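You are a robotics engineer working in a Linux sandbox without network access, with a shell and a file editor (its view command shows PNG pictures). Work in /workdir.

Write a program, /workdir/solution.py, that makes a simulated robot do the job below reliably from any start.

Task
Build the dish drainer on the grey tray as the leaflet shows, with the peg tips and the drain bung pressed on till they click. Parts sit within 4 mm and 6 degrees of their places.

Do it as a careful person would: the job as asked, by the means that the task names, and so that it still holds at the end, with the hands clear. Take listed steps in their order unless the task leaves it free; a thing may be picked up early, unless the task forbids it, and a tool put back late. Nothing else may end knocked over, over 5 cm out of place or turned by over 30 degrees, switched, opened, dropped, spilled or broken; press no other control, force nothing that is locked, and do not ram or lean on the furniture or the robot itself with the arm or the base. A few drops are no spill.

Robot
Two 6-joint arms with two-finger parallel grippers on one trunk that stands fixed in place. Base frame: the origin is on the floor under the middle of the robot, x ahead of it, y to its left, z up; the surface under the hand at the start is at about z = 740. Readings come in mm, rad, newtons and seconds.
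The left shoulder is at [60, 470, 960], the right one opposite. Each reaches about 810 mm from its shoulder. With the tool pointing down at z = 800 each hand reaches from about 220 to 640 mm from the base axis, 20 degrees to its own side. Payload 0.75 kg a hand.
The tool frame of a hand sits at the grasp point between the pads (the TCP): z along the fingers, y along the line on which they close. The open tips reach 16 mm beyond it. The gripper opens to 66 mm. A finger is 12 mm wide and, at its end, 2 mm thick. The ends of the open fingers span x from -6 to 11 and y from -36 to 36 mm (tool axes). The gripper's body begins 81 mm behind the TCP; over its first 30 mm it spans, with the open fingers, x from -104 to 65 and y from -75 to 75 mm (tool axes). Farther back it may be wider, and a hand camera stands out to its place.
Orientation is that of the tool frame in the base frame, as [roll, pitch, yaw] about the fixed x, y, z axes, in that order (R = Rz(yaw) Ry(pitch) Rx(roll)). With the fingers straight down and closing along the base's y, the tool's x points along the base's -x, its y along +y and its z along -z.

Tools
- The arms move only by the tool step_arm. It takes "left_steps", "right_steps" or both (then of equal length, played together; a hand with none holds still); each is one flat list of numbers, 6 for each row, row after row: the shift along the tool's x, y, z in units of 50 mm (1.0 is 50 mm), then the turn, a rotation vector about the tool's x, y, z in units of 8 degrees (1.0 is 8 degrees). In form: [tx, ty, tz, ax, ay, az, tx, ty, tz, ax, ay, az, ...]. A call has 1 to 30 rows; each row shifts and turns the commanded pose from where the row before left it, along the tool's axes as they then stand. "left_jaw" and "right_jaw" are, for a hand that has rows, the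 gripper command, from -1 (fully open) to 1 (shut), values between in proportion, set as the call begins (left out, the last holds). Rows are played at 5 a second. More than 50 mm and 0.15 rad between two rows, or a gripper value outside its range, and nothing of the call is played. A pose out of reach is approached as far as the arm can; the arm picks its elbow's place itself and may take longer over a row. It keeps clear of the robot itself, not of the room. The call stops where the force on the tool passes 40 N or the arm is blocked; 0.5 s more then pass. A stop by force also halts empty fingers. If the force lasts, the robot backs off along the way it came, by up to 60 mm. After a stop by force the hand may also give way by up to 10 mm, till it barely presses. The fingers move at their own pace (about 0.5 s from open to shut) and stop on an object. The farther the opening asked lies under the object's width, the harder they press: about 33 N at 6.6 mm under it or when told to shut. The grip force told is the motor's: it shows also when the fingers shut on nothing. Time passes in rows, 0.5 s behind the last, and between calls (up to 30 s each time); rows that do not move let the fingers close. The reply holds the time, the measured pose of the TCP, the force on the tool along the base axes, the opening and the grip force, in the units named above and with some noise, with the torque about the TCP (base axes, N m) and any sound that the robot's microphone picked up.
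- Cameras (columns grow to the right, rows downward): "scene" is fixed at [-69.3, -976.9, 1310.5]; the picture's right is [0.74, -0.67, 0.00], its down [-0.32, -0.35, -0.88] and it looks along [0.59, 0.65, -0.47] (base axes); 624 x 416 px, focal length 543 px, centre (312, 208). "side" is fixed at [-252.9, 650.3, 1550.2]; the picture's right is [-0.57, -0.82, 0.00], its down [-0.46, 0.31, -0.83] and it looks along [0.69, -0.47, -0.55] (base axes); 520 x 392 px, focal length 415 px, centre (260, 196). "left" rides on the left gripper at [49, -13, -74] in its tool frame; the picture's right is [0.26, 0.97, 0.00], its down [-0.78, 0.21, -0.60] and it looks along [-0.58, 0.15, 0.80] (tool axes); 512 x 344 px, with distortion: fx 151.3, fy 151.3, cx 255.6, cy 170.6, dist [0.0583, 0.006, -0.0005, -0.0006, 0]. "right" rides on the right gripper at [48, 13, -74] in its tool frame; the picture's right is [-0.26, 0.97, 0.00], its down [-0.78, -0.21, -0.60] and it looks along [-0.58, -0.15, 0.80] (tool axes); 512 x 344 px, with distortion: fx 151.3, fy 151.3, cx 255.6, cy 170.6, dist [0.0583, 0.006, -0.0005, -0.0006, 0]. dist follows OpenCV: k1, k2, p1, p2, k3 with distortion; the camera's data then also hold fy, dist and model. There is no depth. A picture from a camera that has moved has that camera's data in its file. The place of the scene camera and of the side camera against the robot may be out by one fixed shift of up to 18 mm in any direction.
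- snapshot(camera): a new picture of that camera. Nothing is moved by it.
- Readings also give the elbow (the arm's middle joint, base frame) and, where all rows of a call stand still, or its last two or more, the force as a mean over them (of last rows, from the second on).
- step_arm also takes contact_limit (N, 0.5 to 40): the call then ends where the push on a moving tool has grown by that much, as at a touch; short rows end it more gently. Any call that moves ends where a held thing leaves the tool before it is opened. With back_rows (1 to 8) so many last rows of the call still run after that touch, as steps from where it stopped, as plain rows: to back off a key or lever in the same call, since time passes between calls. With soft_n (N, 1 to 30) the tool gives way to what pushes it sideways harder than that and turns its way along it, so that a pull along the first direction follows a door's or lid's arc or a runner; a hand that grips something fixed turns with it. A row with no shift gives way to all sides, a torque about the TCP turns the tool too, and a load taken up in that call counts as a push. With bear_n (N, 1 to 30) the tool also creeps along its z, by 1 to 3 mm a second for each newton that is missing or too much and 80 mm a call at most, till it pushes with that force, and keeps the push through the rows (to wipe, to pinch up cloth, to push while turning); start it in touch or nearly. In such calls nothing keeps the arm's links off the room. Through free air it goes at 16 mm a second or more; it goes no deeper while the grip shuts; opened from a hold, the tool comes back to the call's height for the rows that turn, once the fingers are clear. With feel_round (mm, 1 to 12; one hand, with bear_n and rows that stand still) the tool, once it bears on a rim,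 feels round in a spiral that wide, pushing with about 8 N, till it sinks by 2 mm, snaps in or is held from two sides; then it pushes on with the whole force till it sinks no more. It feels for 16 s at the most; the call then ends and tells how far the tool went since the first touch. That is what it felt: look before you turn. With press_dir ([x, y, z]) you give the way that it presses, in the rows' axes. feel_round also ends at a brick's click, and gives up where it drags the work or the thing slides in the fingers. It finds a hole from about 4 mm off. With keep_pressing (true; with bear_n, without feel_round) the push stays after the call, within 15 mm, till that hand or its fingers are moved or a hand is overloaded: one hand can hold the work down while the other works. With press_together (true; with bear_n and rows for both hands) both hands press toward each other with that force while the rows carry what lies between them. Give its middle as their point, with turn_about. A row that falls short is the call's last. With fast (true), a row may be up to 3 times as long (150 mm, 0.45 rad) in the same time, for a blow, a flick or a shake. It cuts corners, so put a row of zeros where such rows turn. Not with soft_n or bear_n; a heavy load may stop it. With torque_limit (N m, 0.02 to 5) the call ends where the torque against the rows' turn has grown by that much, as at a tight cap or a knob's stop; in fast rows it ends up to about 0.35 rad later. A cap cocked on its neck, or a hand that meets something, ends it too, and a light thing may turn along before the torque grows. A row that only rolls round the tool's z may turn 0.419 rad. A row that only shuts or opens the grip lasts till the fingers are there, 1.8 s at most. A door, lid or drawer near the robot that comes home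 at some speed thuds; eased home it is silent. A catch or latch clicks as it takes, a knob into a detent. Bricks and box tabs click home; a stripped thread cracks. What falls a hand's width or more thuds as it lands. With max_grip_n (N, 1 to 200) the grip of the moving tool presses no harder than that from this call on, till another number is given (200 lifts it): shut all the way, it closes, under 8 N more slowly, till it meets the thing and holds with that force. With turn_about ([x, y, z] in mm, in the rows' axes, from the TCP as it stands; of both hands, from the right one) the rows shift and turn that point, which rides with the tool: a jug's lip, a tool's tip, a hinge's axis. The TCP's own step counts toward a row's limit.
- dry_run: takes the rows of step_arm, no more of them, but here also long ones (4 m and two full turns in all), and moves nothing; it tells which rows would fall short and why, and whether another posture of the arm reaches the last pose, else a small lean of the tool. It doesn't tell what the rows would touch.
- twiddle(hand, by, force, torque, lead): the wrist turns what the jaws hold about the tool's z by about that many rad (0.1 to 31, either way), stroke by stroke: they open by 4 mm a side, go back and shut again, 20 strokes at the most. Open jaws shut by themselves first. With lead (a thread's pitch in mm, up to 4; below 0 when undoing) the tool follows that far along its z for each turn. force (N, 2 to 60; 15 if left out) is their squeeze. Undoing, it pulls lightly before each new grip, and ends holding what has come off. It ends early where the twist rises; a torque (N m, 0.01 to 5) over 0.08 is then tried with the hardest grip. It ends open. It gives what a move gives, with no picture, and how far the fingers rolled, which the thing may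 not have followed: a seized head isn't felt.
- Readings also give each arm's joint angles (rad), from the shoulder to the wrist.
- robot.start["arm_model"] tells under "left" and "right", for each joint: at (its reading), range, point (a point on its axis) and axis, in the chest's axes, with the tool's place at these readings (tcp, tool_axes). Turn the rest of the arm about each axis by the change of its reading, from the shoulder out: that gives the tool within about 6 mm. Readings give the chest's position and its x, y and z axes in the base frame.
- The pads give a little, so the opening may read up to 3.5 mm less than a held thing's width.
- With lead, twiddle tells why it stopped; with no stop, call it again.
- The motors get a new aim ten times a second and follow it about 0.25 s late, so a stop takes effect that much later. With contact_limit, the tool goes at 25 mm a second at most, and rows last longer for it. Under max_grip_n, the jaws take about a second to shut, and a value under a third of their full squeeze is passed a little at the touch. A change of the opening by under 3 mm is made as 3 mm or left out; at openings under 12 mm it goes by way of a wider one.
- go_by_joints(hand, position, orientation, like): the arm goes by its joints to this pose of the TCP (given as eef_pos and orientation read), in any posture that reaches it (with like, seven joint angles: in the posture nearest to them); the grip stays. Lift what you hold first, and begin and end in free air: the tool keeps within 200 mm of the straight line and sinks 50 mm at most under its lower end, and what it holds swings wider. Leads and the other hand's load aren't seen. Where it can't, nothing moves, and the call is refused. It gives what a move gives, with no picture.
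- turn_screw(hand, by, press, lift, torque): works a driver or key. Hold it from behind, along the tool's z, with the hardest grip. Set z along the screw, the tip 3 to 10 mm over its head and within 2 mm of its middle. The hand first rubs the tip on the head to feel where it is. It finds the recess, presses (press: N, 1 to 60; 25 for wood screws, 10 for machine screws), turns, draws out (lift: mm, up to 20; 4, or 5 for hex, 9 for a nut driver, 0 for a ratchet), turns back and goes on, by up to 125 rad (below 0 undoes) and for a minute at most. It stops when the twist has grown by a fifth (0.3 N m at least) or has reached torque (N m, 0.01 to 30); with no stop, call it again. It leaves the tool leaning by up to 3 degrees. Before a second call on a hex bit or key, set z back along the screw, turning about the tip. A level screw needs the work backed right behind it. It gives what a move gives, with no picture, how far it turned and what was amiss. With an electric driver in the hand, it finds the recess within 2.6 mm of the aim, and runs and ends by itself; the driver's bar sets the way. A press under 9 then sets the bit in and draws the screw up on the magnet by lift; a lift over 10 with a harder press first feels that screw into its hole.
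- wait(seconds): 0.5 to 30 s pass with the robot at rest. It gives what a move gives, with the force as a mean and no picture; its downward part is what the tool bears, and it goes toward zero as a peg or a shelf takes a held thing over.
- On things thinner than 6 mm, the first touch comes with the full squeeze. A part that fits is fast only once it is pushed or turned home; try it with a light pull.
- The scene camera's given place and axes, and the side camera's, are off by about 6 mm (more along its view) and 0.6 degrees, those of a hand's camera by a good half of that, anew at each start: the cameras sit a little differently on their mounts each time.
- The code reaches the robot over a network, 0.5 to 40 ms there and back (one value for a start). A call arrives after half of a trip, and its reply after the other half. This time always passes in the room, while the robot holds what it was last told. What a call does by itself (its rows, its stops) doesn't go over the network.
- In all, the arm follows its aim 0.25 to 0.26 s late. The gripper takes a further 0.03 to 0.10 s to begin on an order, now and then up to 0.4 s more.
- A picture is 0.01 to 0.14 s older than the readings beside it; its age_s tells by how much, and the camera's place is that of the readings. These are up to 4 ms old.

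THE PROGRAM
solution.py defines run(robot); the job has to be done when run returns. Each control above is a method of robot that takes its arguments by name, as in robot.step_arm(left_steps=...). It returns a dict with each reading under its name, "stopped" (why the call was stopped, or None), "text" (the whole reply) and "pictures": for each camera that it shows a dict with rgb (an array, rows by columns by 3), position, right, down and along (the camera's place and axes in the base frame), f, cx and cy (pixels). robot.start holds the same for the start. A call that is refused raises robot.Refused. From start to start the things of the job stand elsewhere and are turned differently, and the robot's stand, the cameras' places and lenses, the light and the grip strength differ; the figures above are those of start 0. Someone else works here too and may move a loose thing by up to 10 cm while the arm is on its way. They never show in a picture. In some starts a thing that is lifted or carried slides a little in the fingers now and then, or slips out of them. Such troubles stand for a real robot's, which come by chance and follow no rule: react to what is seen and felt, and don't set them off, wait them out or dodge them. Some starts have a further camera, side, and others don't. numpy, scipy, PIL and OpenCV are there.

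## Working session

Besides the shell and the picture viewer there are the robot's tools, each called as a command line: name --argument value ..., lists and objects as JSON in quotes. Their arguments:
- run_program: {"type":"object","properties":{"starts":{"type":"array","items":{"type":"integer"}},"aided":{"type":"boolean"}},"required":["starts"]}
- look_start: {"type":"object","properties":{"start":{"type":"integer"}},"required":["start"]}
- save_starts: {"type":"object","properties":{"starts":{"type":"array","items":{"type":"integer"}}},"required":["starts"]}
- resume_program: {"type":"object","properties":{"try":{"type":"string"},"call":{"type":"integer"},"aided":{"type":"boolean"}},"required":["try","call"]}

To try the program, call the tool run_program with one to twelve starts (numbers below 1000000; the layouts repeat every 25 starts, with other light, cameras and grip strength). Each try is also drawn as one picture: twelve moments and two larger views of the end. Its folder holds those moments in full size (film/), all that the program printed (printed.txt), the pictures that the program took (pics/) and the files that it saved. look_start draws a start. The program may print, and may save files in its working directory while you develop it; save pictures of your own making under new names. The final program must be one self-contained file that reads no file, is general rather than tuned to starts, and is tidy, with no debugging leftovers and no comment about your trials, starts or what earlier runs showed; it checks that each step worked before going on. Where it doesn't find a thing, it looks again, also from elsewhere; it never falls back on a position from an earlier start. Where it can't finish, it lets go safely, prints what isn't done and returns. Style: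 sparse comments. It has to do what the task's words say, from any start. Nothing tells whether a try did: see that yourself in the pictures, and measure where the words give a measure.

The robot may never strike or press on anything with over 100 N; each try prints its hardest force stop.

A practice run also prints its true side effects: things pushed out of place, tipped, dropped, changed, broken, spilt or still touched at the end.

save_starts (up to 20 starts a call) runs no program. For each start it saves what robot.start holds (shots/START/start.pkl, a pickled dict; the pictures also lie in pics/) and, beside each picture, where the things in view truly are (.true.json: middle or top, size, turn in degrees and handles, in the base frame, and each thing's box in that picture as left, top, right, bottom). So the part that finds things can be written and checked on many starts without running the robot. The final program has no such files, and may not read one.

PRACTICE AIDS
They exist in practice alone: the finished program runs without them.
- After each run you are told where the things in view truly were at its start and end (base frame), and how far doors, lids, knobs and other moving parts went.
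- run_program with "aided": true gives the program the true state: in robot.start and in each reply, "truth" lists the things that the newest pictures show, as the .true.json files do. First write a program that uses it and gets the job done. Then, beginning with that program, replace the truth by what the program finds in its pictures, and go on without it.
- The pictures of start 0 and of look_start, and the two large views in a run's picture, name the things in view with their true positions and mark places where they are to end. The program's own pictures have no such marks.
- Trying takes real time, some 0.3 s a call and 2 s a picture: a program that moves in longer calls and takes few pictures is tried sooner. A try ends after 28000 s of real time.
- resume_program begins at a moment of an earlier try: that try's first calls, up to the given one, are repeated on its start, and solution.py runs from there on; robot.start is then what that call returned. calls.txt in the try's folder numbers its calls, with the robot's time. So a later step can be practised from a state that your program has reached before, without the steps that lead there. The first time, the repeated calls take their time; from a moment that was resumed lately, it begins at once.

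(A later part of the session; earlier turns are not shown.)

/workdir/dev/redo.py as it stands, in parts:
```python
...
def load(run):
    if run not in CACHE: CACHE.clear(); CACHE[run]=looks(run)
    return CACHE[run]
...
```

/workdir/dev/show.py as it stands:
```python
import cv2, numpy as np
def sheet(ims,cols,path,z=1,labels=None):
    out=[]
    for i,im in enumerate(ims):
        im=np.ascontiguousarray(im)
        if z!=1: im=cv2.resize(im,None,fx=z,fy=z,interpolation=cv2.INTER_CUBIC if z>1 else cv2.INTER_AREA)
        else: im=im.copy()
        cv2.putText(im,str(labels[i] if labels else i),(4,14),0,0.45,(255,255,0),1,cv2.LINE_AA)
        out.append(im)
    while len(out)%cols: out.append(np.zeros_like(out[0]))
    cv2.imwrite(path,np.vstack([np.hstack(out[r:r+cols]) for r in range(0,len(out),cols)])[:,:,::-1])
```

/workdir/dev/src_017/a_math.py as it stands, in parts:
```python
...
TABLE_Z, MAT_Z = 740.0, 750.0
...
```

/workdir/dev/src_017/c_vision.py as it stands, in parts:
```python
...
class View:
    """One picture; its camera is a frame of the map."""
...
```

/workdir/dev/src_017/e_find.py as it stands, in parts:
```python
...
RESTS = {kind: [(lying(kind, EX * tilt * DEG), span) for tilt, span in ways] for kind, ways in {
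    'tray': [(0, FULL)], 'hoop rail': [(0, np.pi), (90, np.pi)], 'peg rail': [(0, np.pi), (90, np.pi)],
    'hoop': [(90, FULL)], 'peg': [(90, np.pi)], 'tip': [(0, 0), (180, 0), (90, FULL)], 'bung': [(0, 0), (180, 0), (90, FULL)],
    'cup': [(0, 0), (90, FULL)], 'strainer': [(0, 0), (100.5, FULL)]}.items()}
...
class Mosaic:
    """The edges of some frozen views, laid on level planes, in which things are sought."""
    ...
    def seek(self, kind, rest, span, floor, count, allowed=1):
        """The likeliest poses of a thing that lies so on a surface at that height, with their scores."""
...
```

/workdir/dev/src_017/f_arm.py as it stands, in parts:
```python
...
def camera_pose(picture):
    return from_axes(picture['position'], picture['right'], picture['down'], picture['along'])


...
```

```bash
cd /workdir && cat dev/src/c_vision.py; cat dev/fake.py
```

```text
SWELL = 0.3  # pixels by which blur and light can make a thing look stouter or slimmer
USUAL = {'mat': 0.78, 'holder': 0.72, 'tray': 0.66, 'hoop rail': 0.78, 'peg rail': 0.78, 'hoop': 0.54, 'peg': 0.58,
         'tip': 0.72, 'bung': 0.6, 'cup': 0.7, 'strainer': 0.6, 'finger+': 0.8, 'finger-': 0.8}


def outline(marks, eye, up):
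    """Where the marks lie as seen from the eye, their outward directions, their tints and how plainly they face it."""
    points, along, radius = marks[:, :3], marks[:, 3:6], marks[:, 12]
    sight = eye[..., None, :] - points
    across = sight - along * dot(sight, along)[..., None]
    slants = np.array([dot(unit(sight), marks[:, k:k + 3]) for k in (6, 9)])
    first, second = slants > 0.04
    plain = np.where((slants > 0.04) & (slants < 0.15), 0.3, 1).prod(0)
    lean, across = np.minimum(radius / np.maximum(norm(across), 1e-6), 1)[..., None], unit(across)
    points = points + radius[:, None] * (across * lean + cross(along, across) * np.sqrt(1 - lean ** 2))
    along = np.where((first | (radius > 0))[..., None], along, -along)
    tint = np.where(first & second, marks[:, 14], marks[:, 15]).astype(int)
    light = first * (up @ marks[:, 6:9].T) - second * (up @ marks[:, 9:12].T)
    tint = np.where(tint == LIT, BRIGHT * (light > 0.4) + DARK * (light < -0.4), tint)
    tint[(tint == PALE) & (np.abs(light) < 0.7)] = WARM
    return points, along, tint, plain * (first | second | ((radius > 0) & (lean[..., 0] < 0.85)))


def hidden(eye, points, things):
    """Which points have a solid between them and the eye."""
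    far = norm(points - eye)
    rays = (points - eye) / far[:, None]
    result = np.zeros(len(points), bool)
    rods = [np.zeros((0, 8))]
    if not len(points):
        return result
    for thing in things:
        T, grow = thing.T, thing.margin
        for planes in thing.shape.hulls:
            normals = planes[:, :3] @ T[:3, :3].T
            height = normals @ (eye - T[:3, 3]) + planes[:, 3] - grow
            rate = normals @ rays.T + 1e-9
            meets = -height[:, None] / rate
            enter = np.where(rate < 0, meets, 0).max(0)
            result |= (enter < np.where(rate > 0, meets, 1e9).min(0)) & (enter < far - 0.5)
        own = thing.shape.rods
        if len(own):
            rods.append(np.hstack([carry(T, own[:, :3]), carry(T, own[:, 3:6]), own[:, 6:] * (1, 0) + grow]))
    rods = np.vstack(rods)
    length, axis = norm(rods[:, 3:6] - rods[:, :3]), unit(rods[:, 3:6] - rods[:, :3])
    height = dot(eye - rods[:, :3], axis)
    aside = eye - rods[:, :3] - axis * height[:, None]
    rate, b = rays @ axis.T + 1e-9, rays @ aside.T
    a = 1 - rate * rate + 1e-9
    root = b * b - a * (dot(aside, aside) - rods[:, 6] ** 2)
    i, j = np.nonzero(root > 0)
    a, b, root = a[i, j], b[i, j], np.sqrt(root[i, j])
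    ends = np.array([-rods[j, 7] - height[j], length[j] + rods[j, 7] - height[j]]) / rate[i, j]
    enter, leave = np.maximum((-b - root) / a, ends.min(0)), np.minimum((root - b) / a, ends.max(0))
    result[i[(enter < leave) & (leave > 0) & (enter < far[i] - 0.5)]] = True
    return result


def edge_strength(change, tint):
    """From 0 to 1: how much a relative change of colour, going outward, is like the expected edge."""
    size = np.sqrt(np.abs(2 * dot(change, change) - 5 * dot(change, TINTS[BRIGHT]) ** 2))
    agrees = np.clip(0.5 - dot(change, TINTS[tint]) / (0.25 * size + 0.004), 0.1, 1)
    return size ** 2 / (size ** 2 + 0.035 ** 2) * np.where(tint == ANY, np.float32(0.8), agrees)


@functools.lru_cache(4)
def smoothed(view):
    return cv2.GaussianBlur(view.rgb.astype(np.float32), (0, 0), 0.55)


@functools.lru_cache(4)
def slopes(view, blur):
    soft = cv2.GaussianBlur(np.log(smoothed(view) + 40), (0, 0), blur)
    return [cv2.Sobel(soft, cv2.CV_32F, i, 1 - i, ksize=1, scale=0.2 + 0.25 * blur) for i in (1, 0)]


class View:
    """One picture; its camera is a frame of the map."""

    def __init__(self, picture, camera):
        self.camera, self.rgb = camera, picture['rgb']
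        self.focal = np.array([picture['f'], picture.get('fy', picture['f'])])
        self.centre = np.array([picture['cx'], picture['cy']])
        self.lens = np.array(picture.get('dist', np.zeros(5)), float)
        self.clear = np.pad(np.ones(np.subtract(self.rgb.shape[:2], 6), np.uint8), 3)
        self.fingers, self.blockers = [], []

    def frozen(self, ground, explained):
        """The same picture, with the camera fixed to the ground and with the fingers and the explained pixels struck out."""
        result = copy.copy(self)
        result.camera, result.clear = Fixture(ground, self.camera.T), self.clear.copy()
        result.fingers = [placed(finger.kind, finger.T, finger.margin) for finger in self.fingers]
        result.clear[tuple(explained.round().astype(int).T[::-1])] = 0
        for finger in self.fingers:
            for corners in finger.shape.corners:
                points = carry(inv(self.camera.T) @ finger.T, (corners[:, None] + corners).reshape(-1, 3) / 2)
                outline_pixels = cv2.convexHull(self.project(points[points[:, 2] > 5]).clip(-999, 999).astype(np.int32))
                cv2.fillConvexPoly(result.clear, outline_pixels, 0)
        result.clear = cv2.erode(result.clear, np.ones((7, 7), np.uint8))
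        return result

    def project(self, points):
        """Pixels of points given in the camera's frame."""
        depth = np.maximum(points[..., 2], 1e-3)
        x, y = np.clip(points[..., 0] / depth, -4, 4), np.clip(points[..., 1] / depth, -4, 4)
        r = x * x + y * y
        k1, k2, p1, p2, _ = self.lens.tolist()
        gain = 1 + r * (k1 + r * k2) + 2 * p1 * y + 2 * p2 * x
        (fx, fy), (cx, cy) = self.focal.tolist(), self.centre.tolist()
        return np.stack([(x * gain + p2 * r) * fx + cx, (y * gain + p1 * r) * fy + cy], -1)

    def contains(self, pixels):
        found = cv2.remap(self.clear, np.array(pixels, np.float32, ndmin=3), None, cv2.INTER_NEAREST) if pixels.size else np.zeros(0)
        return found.reshape(pixels.shape[:-1]) > 0

    def trace(self, marks, relative):
        """Marks of a thing at poses relative to the camera: points, pixels, outward normals, weights and tints."""
        eye = -dot(np.swapaxes(relative[..., :3, :3], -1, -2), relative[..., None, :3, 3])
        points, along, tint, facing = outline(marks, eye, self.camera.T[2, :3] @ relative[..., :3, :3])
        seen = carry(relative, points)
        pixels = self.project(seen)
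        step = (self.project(carry(relative, points + along * 0.1)) - pixels) * 10
        weight = np.minimum(norm(step) * marks[:, 13] / 3, 1) * facing * (self.contains(pixels) & (seen[..., 2] > 8))
        return seen, pixels, unit(step)[..., ::-1] * [-1, 1], weight, tint

    def pushes(self, seen, pixels, normals):
        """How far outward the marks move in the picture for a shift along each of the camera's axes."""
        return np.stack([dot(self.project(seen + axis * 0.05) - pixels, normals) / 0.05 for axis in np.eye(3)], 1)

    def nearest_edges(self, pixels, normals, tint, spread):
        """For each mark: how far outward the likeliest edge lies, and its strength."""
        reach = np.ceil(2.5 * spread.max()) + 1
        steps = np.arange(-reach, reach + 0.1, 0.5)
        grid = pixels[:, None] + normals[:, None] * steps[:, None]
        sideways = (normals[:, ::-1] * [-0.9, 0.9])[:, None]
        profile = sum(cv2.remap(smoothed(self), (grid + k * sideways).astype(np.float32), None, cv2.INTER_CUBIC,
                                borderMode=cv2.BORDER_REPLICATE) for k in (-1, 0, 1)) / 3
        change, steps = profile[:, 2:] - profile[:, :-2], steps[1:-1]
        size = norm(change)
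        worth = edge_strength(change / (profile[:, 1:-1] + 40), tint[:, None])
        worth[:, 1:-1] *= (size[:, 1:-1] >= size[:, :-2]) & (size[:, 1:-1] > size[:, 2:])
        best = np.argmax((worth * np.exp(-0.5 * (steps / spread[:, None]) ** 2))[:, 1:-1], axis=1) + 1
        rows = np.arange(len(best))
        a, b, c = (size[rows, best + k] for k in (-1, 0, 1))
        return steps[best] + 0.25 * np.clip((a - c) / np.minimum(a - 2 * b + c, -1e-6), -1, 1), worth[rows, best]

    def response(self, pixels, normals, tint, blur):
        """Edge strength right at the pixels, in the picture blurred so far."""
        gx, gy = (cv2.remap(g, pixels.astype(np.float32), None, cv2.INTER_LINEAR) for g in slopes(self, blur))
        nx, ny = normals[..., :1].astype(np.float32), normals[..., 1:].astype(np.float32)
        across, along = gx * nx + gy * ny, gx * ny - gy * nx
        return edge_strength(across, tint) / (1 + 4 * dot(along, along) / (dot(across, across) + 1e-9))

    def darkness(self, thing):
        """From 0 to 1: how much of a thing's inside is far darker than the picture's bright parts."""
        shape = thing.shape
        pixels = self.project(carry(inv(self.camera.T) @ thing.T, blend_points(shape.middle, shape.probes[:, :3], 0.5)))
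        inner = cv2.remap(smoothed(self), np.float32([pixels]), None, cv2.INTER_LINEAR, borderMode=cv2.BORDER_REPLICATE).max(-1)
        return np.clip(4 - 5 * inner / np.percentile(self.rgb[:120:4, ::4].max(-1), 80), 0, 1).mean()

    def votes(self, kind, T, shifts, blur):
        """The summed edge strength of a thing at pose T, for each shift, and how much of it showed."""
        back, shape = inv(self.camera.T), SHAPES[kind]
        seen, pixels, normals, weight, tint = self.trace(shape.marks[::2], back @ T)
        shown = (weight > 0) & ~hidden(0 * EZ, seen, [placed(kind, back @ T, -0.3)])
        if not shown.any():
            return np.zeros(len(shifts)), 0
        centre = carry(T, shape.middle)
        moves = self.project(carry(back, centre + shifts)) - self.project(carry(back, centre))
        return self.response(pixels[shown] + moves[:, None], normals[shown], tint[shown], blur) @ weight[shown], weight[shown].sum()


class Fixture:
    """A pose that goes with a frame and has no errors of its own."""

    def __init__(self, parent, T):
        self.parent, self.local, self.twists = parent, inv(parent.T) @ T, parent.twists

    @property
    def T(self):
        return self.parent.T @ self.local


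class Frame:
    """A pose in a parent frame, with six error states in the map: shifts and turns about a pivot."""
    shape, margin = None, -0.3

    def __init__(self, chart, parent, local, sigma):
        self.chart, self.states = chart, chart.allot(6)
        self.attach(parent, local, sigma)

    def attach(self, parent, local, sigma, pivot=None):
        self.parent, self.local = parent, local
        self.pivot = np.zeros(3) if pivot is None else carry(inv(local), np.asarray(pivot, float))
        self.chart.reset(self.states, sigma)

    @property
    def T(self):
        return self.local if self.parent is None else self.parent.T @ self.local

    def twists(self):
        """The frame's twist in the world for each state of the map."""
        if self.parent is None:
            result, axes = np.zeros((6, len(self.chart.cov))), np.eye(3)
        else:
            result, axes = self.parent.twists(), self.parent.T[:3, :3].T
        result[:3, self.states[:3]] = axes.T
        result[:, self.states[3:]] = screw(axes, carry(self.T, self.pivot))
        return result

    def correct(self, change):
        move = spin(change[3:], carry(self.local, self.pivot))
        move[:3, 3] += change[:3]
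        self.local = move @ self.local

    def loosen(self, sigma):
        self.chart.cov[self.states, self.states] += np.square(sigma)


class Thing(Frame):
    def __init__(self, chart, kind, parent, local, sigma):
        super().__init__(chart, parent, local, sigma)
        self.kind, self.shape = kind, SHAPES[kind]
        self.match = self.shown = 0
        self.lost, self.level = False, 1
        chart.things.append(self)


class Chart:
    """The map: frames, their joint covariance, and how a picture corrects them."""

    def __init__(self):
        self.cov, self.owners, self.things = np.zeros((0, 0)), [], []
        self.random = np.random.default_rng(0)

    def allot(self, count):
        first = len(self.cov)
        self.cov = np.pad(self.cov, (0, count))
        return np.arange(first, first + count)

    def reset(self, states, sigma):
        self.cov[states, :] = self.cov[:, states] = 0
        self.cov[states, states] = np.square(sigma)

    def shift(self, change):
        for owner in self.owners + self.things:
            if change[owner.states].any():
                owner.correct(change[owner.states])

    def save(self):
        return self.cov.copy(), [(owner, dict(vars(owner))) for owner in self.owners + self.things]

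    def restore(self, saved):
        self.cov = saved[0].copy()
        for owner, values in saved[1]:
            vars(owner).update(values)

    def register(self, view, things, good=0.85, least=0.62, tries=3):
        """Fits things whose common place in the picture is unsure; keeps the best of some tries, if any will do."""
        before = best = self.save()
        for attempt in range(tries + 1):
            self.restore(before)
            self.fit(view, things, self.search(view, things, 700 * attempt) if attempt else None, (4, 3, 2, 1.5, 1.2, 1, 1))
            if quality(things) > least:
                best, least = self.save(), quality(things) + 0.02
            if least > good:
                break
        self.restore(best)
        return best is not before

    def relative_twists(self, view, thing):
        """How the thing moves in the camera's frame with each state."""
        back = inv(view.camera.T)
        adjoint = np.zeros((6, 6))
        adjoint[:3, :3] = adjoint[3:, 3:] = back[:3, :3]
        adjoint[:3, 3:] = cross(back[:3, 3], back[:3, :3].T).T
        return adjoint @ (thing.twists() - view.camera.twists())

    def visible(self, view, things):
        """For each thing, the marks that should show."""
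        camera = view.camera.T
        traces = [view.trace(t.shape.marks, inv(camera) @ t.T) for t in things]
        points = np.vstack([tr[0][tr[3] > 0] for tr in traces])
        owner = np.concatenate([np.full((tr[3] > 0).sum(), t.margin > 0) for t, tr in zip(things, traces)])
        covered = np.zeros(len(points), bool)
        solid = [t for t in self.things if t.margin < 0 and (t in things or not t.lost)]
        covered[~owner] = hidden(camera[:3, 3], carry(camera, points[~owner]), solid + view.fingers + view.blockers)
        covered[owner] = hidden(camera[:3, 3], carry(camera, points[owner]), solid)
        result, first = {}, 0
        for thing, tr in zip(things, traces):
            marks = thing.shape.marks[tr[3] > 0]
            result[thing], first = marks[~covered[first:first + len(marks)]], first + len(marks)
        return result

    def search(self, view, things, count=1200):
        """Moves the things together to where their edges agree best, as far as their uncertainty allows."""
        camera = inv(view.camera.T)
        traces = [view.trace(m, camera @ t.T) for t, m in self.visible(view, things).items()]
        seen, pixels, normals, weight, tint = (np.concatenate(x) for x in zip(*traces))
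        if len(seen) < 12 or weight.sum() < 3:
            return
        pick = self.random.choice(len(seen), min(160, (weight > 0).sum()), replace=False, p=weight / weight.sum())
        twists, middle = self.relative_twists(view, things[0]), seen[pick].mean(0)
        twists[:3] += cross(twists[3:].T, middle).T
        cov = twists @ self.cov @ twists.T + np.diag([1e-4] * 3 + [1e-9] * 3)
        root = np.linalg.cholesky(cov)

        def place(draws):
            moves = draws @ root.T
            return view.project(carry(np.float32(pose(moves[:, :3] + middle, moves[:, 3:])), np.float32(seen[pick] - middle)))

        draws = self.random.normal(size=(count, 6))
        spread = np.median(norm(place(draws[:30]) - pixels[pick]))
        for blur in (5, 3.5, 2.4, 1.6, 1.1, 0.8, 0.8):
            if blur > max(0.6 * spread, 1.1):
                continue
            at = place(draws)
            score = np.where(view.contains(at), view.response(at, normals[pick], tint[pick], blur), 0.25).mean(1)
            best = draws[np.argsort(0.004 * dot(draws, draws) - score)[:count // 40]]
            parents = best[self.random.integers(len(best), size=(2, count // 2))]
            draws = parents[0] + self.random.normal(size=(count // 2, 1)) * 0.25 * (parents[1] - parents[0])
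            draws += self.random.normal(size=draws.shape) * self.random.uniform(0.2, 1.5, (len(draws), 1)) * min(blur / spread, 0.6)
            draws[:len(best)] = best
        moved = self.cov @ twists.T @ np.linalg.solve(cov, root @ best[0])
        self.shift(moved)
        return moved

    def fit(self, view, things=None, moved=None, spreads=(2.5, 2, 1.5, 1.2, 1, 1), keep=True):
        """Corrects the map by the picture's edges. Each thing is told how much of it showed and matched."""
        things = self.things if things is None else things
        moved = np.zeros(len(self.cov)) if moved is None else moved
        for turn, spread in enumerate(spreads):
            if turn in (0, len(spreads) - 2):
                for thing in things:
                    thing.match = thing.shown = 0
                shown = {t: m for t, m in self.visible(view, things).items() if len(m) > 5}
                if not shown:
                    return
                twists = np.array([self.relative_twists(view, t) for t in shown])
                active = np.flatnonzero(twists.any(axis=(0, 1)))
                twists, size, cov = twists[..., active], len(active), self.cov[:, active]
            camera = inv(view.camera.T)
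            traces = [view.trace(m, camera @ t.T) for t, m in shown.items()]
            seen, pixels, normals, weight, tint = (np.concatenate(x) for x in zip(*traces))
            gap, strength = view.nearest_edges(pixels, normals, tint, np.full(len(pixels), spread))
            push = view.pushes(seen, pixels, normals)
            rows = np.hstack([push, cross(seen, push)])
            ends = np.cumsum([0] + [len(m) for m in shown.values()])
            change = np.zeros(len(moved))
            for _ in range(2):
                info, pull = np.zeros((size, size)), np.zeros(size)
                for thing, A, a, b in zip(shown, twists, ends, ends[1:]):
                    J, w = rows[a:b], weight[a:b]
                    miss = gap[a:b] - J @ (A @ change[active])
                    thing.shown, ways = w.sum(), w[:, None] * shown[thing][:, 3:6] ** 2
                    ways *= (ways.sum(0) + 3) ** -0.5
                    thing.match = (strength[a:b] * np.exp(-(miss / 0.9) ** 2)) @ ways.sum(1) / max(ways.sum(), 1e-6)
                    w = w * strength[a:b] / (1 + (miss / (0.7 * spread)) ** 2) ** 2 / 0.8 ** 2
                    weighted = (J - w @ J / (w.sum() + SWELL ** -2)).T * w
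                    own = weighted @ J
                    slack = np.hstack([np.eye(6, 3) * 0.15, screw(np.eye(3), seen[a:b].mean(0)) * 0.001])
                    damp = inv(np.eye(6) + own @ slack @ slack.T)
                    info += A.T @ (damp @ own) @ A
                    pull += A.T @ (damp @ weighted @ gap[a:b])
                shrink = np.eye(size) + info @ cov[active]
                change = cov @ np.linalg.solve(shrink, pull + info @ moved[active]) - moved
            self.shift(change)
            moved = moved + change
        if keep:
            drop = cov @ np.linalg.solve(shrink, info) @ cov.T
            self.cov = self.cov - (drop + drop.T) / 2


def moved_marks(marks, T):
    result = marks.copy()
    result[:, :3] = carry(T, marks[:, :3])
    result[:, 3:12] = (marks[:, 3:12].reshape(-1, 3, 3) @ T[:3, :3].T).reshape(-1, 9)
    return result


def quality(things):
    """How well the things matched, where 1 is usual."""
    return sum(t.match * t.shown / (USUAL[t.kind] * t.level) for t in things) / (sum(t.shown for t in things) + 3)
"""Logic test: perfect arms, no vision. python dev/fake.py starts..."""
import sys; sys.path.insert(0,'/workdir/dev')
from lib import *
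import json
SAG*=0; FRICTION*=0; LOAD_FRICTION*=0; GIVE*=0.1
NAME={'drainer tray':'tray','cutlery cup':'cup','lift out strainer':'strainer','peg tip':'tip'}
class Refused(Exception): pass
class Fake:
    Refused=Refused
    def __init__(s,st):
        s.start=pickle.load(open(f'/workdir/shots/{st}/start.pkl','rb')); s.L={h:Links(s.start,h) for h in('left','right')}
        s.q={h:s.L[h].angles(s.start,h) for h in s.L}; s.w={h:66. for h in s.L}; s.expect={}; s.n=0; s.rows=0
    def snapshot(s,camera): return s.start
    def reply(s):
        r=dict(stopped=None,text=''); s.n+=1
        for h in s.L:
            T=s.L[h].tool(s.q[h]); r[h+'_eef_pos']=T[:3,3]; r[h+'_orientation']=Rotation.from_matrix(T[:3,:3]).as_euler('xyz')
            r[h+'_joint angles']=np.insert(s.q[h]*s.L[h].signs,2,0); r[h+'_width']=s.w[h]; r[h+'_ft_force']=[0,0,0]
        return r
    def go_by_joints(s,hand,position,orientation,like):
        s.q[hand]=np.array(like)[JOINTS]*s.L[hand].signs; return s.reply()
    def step_arm(s,**k):
        for h in s.L:
            if h+'_steps' in k:
                T=s.L[h].tool(s.q[h]); rows=np.reshape(k[h+'_steps'],(-1,6)); s.rows+=len(rows)
                assert len(rows)<=30 and norm(rows[:,:3]).max()<=1 and norm(rows[:,3:]).max()*8*DEG<=.15
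                for r in rows: T=T@pose(r[:3]*50,r[3:]*8*DEG)
                s.q[h]=s.L[h].solve(T)
                if h+'_jaw' in k: o=(1-k[h+'_jaw'])*33; s.w[h]=o if o>1 else s.expect[h]
        return s.reply()
def truth(st):
    T={}
    for f in glob.glob(f'/workdir/shots/{st}/pics/*.true.json'):
        d=json.load(open(f)); d=d if isinstance(d,list) else d.get('things',d)
        for t in d: T[(t['name'],tuple(np.round(t['centre'])))]=t
    return list(T.values())
FOUND=pickle.load(open('/workdir/dev/found.pkl','rb')) if os.path.exists('/workdir/dev/found.pkl') else {}
class B(Builder):
    def survey(w):
        T=truth(w.st); H=[t for t in T if t['name']=='plate hoop']
        w.mat=Thing(w,'mat',None,pose((*np.mean([t['centre'] for t in H],0)[:2],750),EZ*(H[0]['yaw']+90)*DEG),[1]*6); w.holder=Thing(w,'holder',w.mat,pose(),[1]*6)
        for kind,slots in (('hoop',HOOP_SLOTS),('peg',PEG_SLOTS)):
            for S in slots: Thing(w,kind,w.holder,S,[1]*6)
        add=lambda k,X: Thing(w,k,w.mat,inv(w.mat.T)@X,[1]*6)
        if w.st%25 in FOUND:
            for k,X in FOUND[w.st%25]: add(k,X)
        else:
            for t in T:
                k=NAME.get(t['name'],t['name'])
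                if k in LOOSE or k=='tray':
                    add(k,w.top_outward(k,pose(t['centre'],EZ*t['yaw']*DEG)@pose(turn=EX*t['tilt']*DEG)@pose(-SHAPES[k].middle)))
            for p in ((-230,100,0),(-200,20,0))[:3-len(w.parts('tip'))]: Thing(w,'tip',w.mat,pose(p),[1]*6)
            Thing(w,'bung',w.mat,pose((-235,-640,0)),[1]*6)
        w.tray=w.parts("tray")[0]; w.tray_place=w.tray.T
    def look(w,arm,*u):
        for t in w.things: t.match,t.shown=.8,50
    def freeze(w,v): pass
    def locate(w,t): t.lost=False; return True
    def close_on(w,arm,thing,grip,rel): w.robot.expect[arm.hand]=grip.width; super().close_on(arm,thing,grip,rel)
    def trace(w,*a):
        if a[0]=='push': w.clicks+=1
        if a[0]=='side': w.out.append(f'({a[1]:.1f}'+')')
        if a[0]=='plan':
            p=a[2]; g=p.grip; w.out.append(a[1][0]+('r' if 'rail' in a[1] else '')+':'+f"{p.arm.hand[0].upper()}{'>' if hasattr(p,'passing') else '_' if hasattr(p,'stop') else ''}{p.cost:.0f}")
            if a[1]=='hoop' and not hasattr(p,'passing'):
                e=(g.T@p.arm.camera.local)[:3,3]; w.out[-1]+=f'/{abs(e[1])/e[2]:.2f}'
            if hasattr(p,'stop'): w.out[-1]+=f'@{p.stop[0,3]:.0f},{p.stop[1,3]:.0f},{np.degrees(np.arccos(p.stop[2,2])):.0f}'
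        if a[0]=='setback':
            w.out.append('['+a[1]+']')
            if sum(o[0]=='[' for o in w.out)>3: raise KeyError
if __name__=='__main__':
    for st in map(int,sys.argv[1:]):
        r=Fake(st); w=B(r); w.st=st; w.out=[]; t0=time.time()
        try: w.build(); w.finish()
        except KeyError: pass
        print(st,*w.out,'pending',len(w.review()),'calls',r.n,'rows',r.rows,f'{time.time()-t0:.0f}s',flush=True)
```

```bash
cd /workdir && cp -r dev/src dev/src_pre_tidy && grep -n "D\.[a-z]" dev/src/*.py | grep -v b_shapes | cut -c1-220; grep -n "trace(" dev/src/[h-k]*.py | grep -v "view.trace\|lens.trace" | cut -c1-120; cat dev/lib.py | head -30; cat > dev/j4.py <<'EOF'
import sys; sys.path.insert(0,'/workdir/dev')
from lib import *
np.set_printoptions(precision=2,suppress=True,linewidth=200)
for f in sorted(glob.glob('shots/*/start.pkl'),key=lambda f:int(f.split('/')[1]))[:25]:
    s=pickle.load(open(f,'rb')); out=[]
    for cam in ('scene','side'):
        if cam in s['pictures']:
            p=s['pictures'][cam]; v=View(p,SimpleNamespace(T=camera_pose(p)))
            r=Mosaic([v],(100,-950),(850,550),5).seek('bench',*RESTS['bench'][0],MAT_Z,2)
            out.append(f"{cam} {r[0][0]:.2f} {r[1][0]:.2f} {r[0][1][:2,3]}")
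    print(f.split('/')[1],*out)
EOF
python dev/j4.py
```

```text
dev/src/h_world.py:25:        return np.array([(0, 0, D.hoop_z)] + [(x, 0, z) for x in (-D.hoop_w, D.hoop_w) for z in (28, 45, 62)])
dev/src/h_world.py:82:        return inside(self.mat.T, points, (D.mat_x0, D.mat_y0), (D.mat_x1, D.mat_y1))
dev/src/h_world.py:85:        return inside(self.tray.T, points, (-D.rim_x, -D.rim_y), (D.rim_x, D.rim_y)) > 0
dev/src/h_world.py:162:            floors += [(5, on_tray), (22, inside(self.holder.T, grid, (D.ho_x0, -D.ho_y), (D.ho_x1, D.ho_y)) > 0), (27, on_tray)]
dev/src/k_job.py:171:        rails = steps('hoop rail', [pose((D.hx, y, FLOOR)) for y in (D.hy0, D.hy1)], 17)
dev/src/k_job.py:172:        peg_rail = steps('peg rail', [pose((0, D.py, FLOOR))], 17)
dev/src/k_job.py:173:        hoops = steps('hoop', [pose((D.hx + x, -28, FLOOR), EZ * np.pi / 2) for x in range(-85, 86, 34)], 22, rails)
dev/src/k_job.py:174:        pegs = steps('peg', [pose((x, D.py, FLOOR)) for x in (-85, 0, 85)], 24, peg_rail)
dev/src/k_job.py:176:        bung = steps('bung', [pose((D.boss_x, D.boss_y, FLOOR))], 8.3)
dev/src/k_job.py:177:        cup = steps('cup', [pose((D.ring_x, D.ring_y, FLOOR))], 13)
dev/src/i_plan.py:26:    return np.sqrt(max(np.trace(move @ cov @ move.T) for move in moves))
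dev/src/i_plan.py:324:        self.trace('side', best.cost, *([STANDPOINTS[best.i], best.shows] if best.tool is not None
dev/src/k_job.py:66:        self.world.trace('near', aside, self.miss(), quality([self.thing]))
dev/src/k_job.py:74:                self.world.trace('down', height, self.miss(), self.arm.force, self.arm.width)
dev/src/k_job.py:136:        world.trace('seated', thing.kind, self.miss(), before, quality([thing]), shift, turn / DEG)
dev/src/k_job.py:145:            world.trace('push', force, arm.T[:3, 3] - T[:3, 3], arm.force, arm.width, reply['text']
dev/src/k_job.py:162:    def trace(self, *words):
dev/src/k_job.py:343:        self.trace('released', step.kind, thing.T[:3, 3] - self.seat(step)[:3, 3], quality([thing])
dev/src/k_job.py:357:        self.trace('rechecked', step.kind, part.T[:3, 3] - self.seat(step)[:3, 3], quality(results)
dev/src/k_job.py:371:            self.trace('plan', 'tray', haul)
dev/src/k_job.py:385:            self.trace('plan', step.kind, plan)
dev/src/k_job.py:428:        self.trace('inspected', [round(quality(shots), 2) for shots in results.values()])
dev/src/k_job.py:441:        self.trace('surveyed')
dev/src/k_job.py:465:                self.trace('setback', str(setback))
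import glob,os,sys,pickle,time
os.environ.setdefault('OMP_NUM_THREADS','1'); os.environ.setdefault('OPENBLAS_NUM_THREADS','1')
sys.path.insert(0,'/workdir/dev')
for _f in sorted(glob.glob('/workdir/dev/src/*.py')): exec(compile(open(_f).read(),_f,'exec'))
from show import sheet
np.set_printoptions(precision=2,suppress=True,linewidth=170)
def overlay(chart,view,z=2,things=None,crop=None):
    im=cv2.resize(view.rgb,None,fx=z,fy=z,interpolation=cv2.INTER_CUBIC)
    for t,m in chart.visible(view,things or chart.things).items():
        _,u,n,w,_=view.trace(m,inv(view.camera.T)@t.T)
        for p in u[w>0]: cv2.circle(im,tuple(int(k) for k in np.rint(((p+.5)*z-.5)*8)),5+z,(255,0,255),-1,cv2.LINE_AA,3)
    return im if crop is None else im[crop[1]*z:crop[3]*z,crop[0]*z:crop[2]*z]
0 scene 0.57 0.30 [555.  65.] side 0.67 0.31 [555.  50.]
1 scene 0.44 0.28 [530. 160.] side 0.67 0.32 [535. 130.]
2 scene 0.50 0.32 [560.  50.] side 0.55 0.29 [555.  50.]
3 scene 0.65 0.30 [545.  50.] side 0.84 0.31 [550.  45.]
4 scene 0.52 0.29 [560. 100.] side 0.57 0.30 [555. 100.]
5 scene 0.64 0.31 [575.  55.] side 0.72 0.30 [555.  40.]
6 scene 0.57 0.42 [500. 180.] side 0.81 0.32 [495. 195.]
7 scene 0.49 0.27 [570.  35.] side 0.56 0.30 [560.  60.]
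8 scene 0.63 0.29 [550. 145.] side 0.60 0.30 [540. 155.]
9 scene 0.56 0.30 [570.  95.] side 0.71 0.34 [560.  90.]
10 scene 0.67 0.36 [560.  50.] side 0.84 0.29 [555.  55.]
11 scene 0.54 0.33 [615. 190.] side 0.56 0.33 [610. 205.]
12 scene 0.50 0.29 [505.  20.] side 0.77 0.31 [500.  30.]
13 scene 0.53 0.32 [540. 160.] side 0.78 0.34 [545. 150.]
14 scene 0.46 0.29 [545.  45.] side 0.67 0.32 [545.  35.]
15 scene 0.57 0.29 [555.  -5.] side 0.65 0.28 [545.   0.]
16 scene 0.53 0.30 [510.  45.] side 0.73 0.30 [495.  40.]
17 scene 0.52 0.31 [565.  40.] side 0.63 0.32 [575.  50.]
18 scene 0.69 0.30 [560.  60.] side 0.57 0.31 [570.  60.]
19 scene 0.43 0.32 [545. 220.] side 0.63 0.36 [565. 205.]
20 scene 0.49 0.29 [540.  45.] side 0.54 0.34 [550.  45.]
21 scene 0.67 0.28 [565. 150.] side 0.86 0.29 [570. 150.]
22 scene 0.53 0.38 [555.  45.] side 0.62 0.35 [545.  35.]
23 scene 0.43 0.31 [620. 155.] side 0.70 0.30 [610. 140.]
24 scene 0.48 0.32 [555.  45.] side 0.62 0.29 [550.  45.]
```

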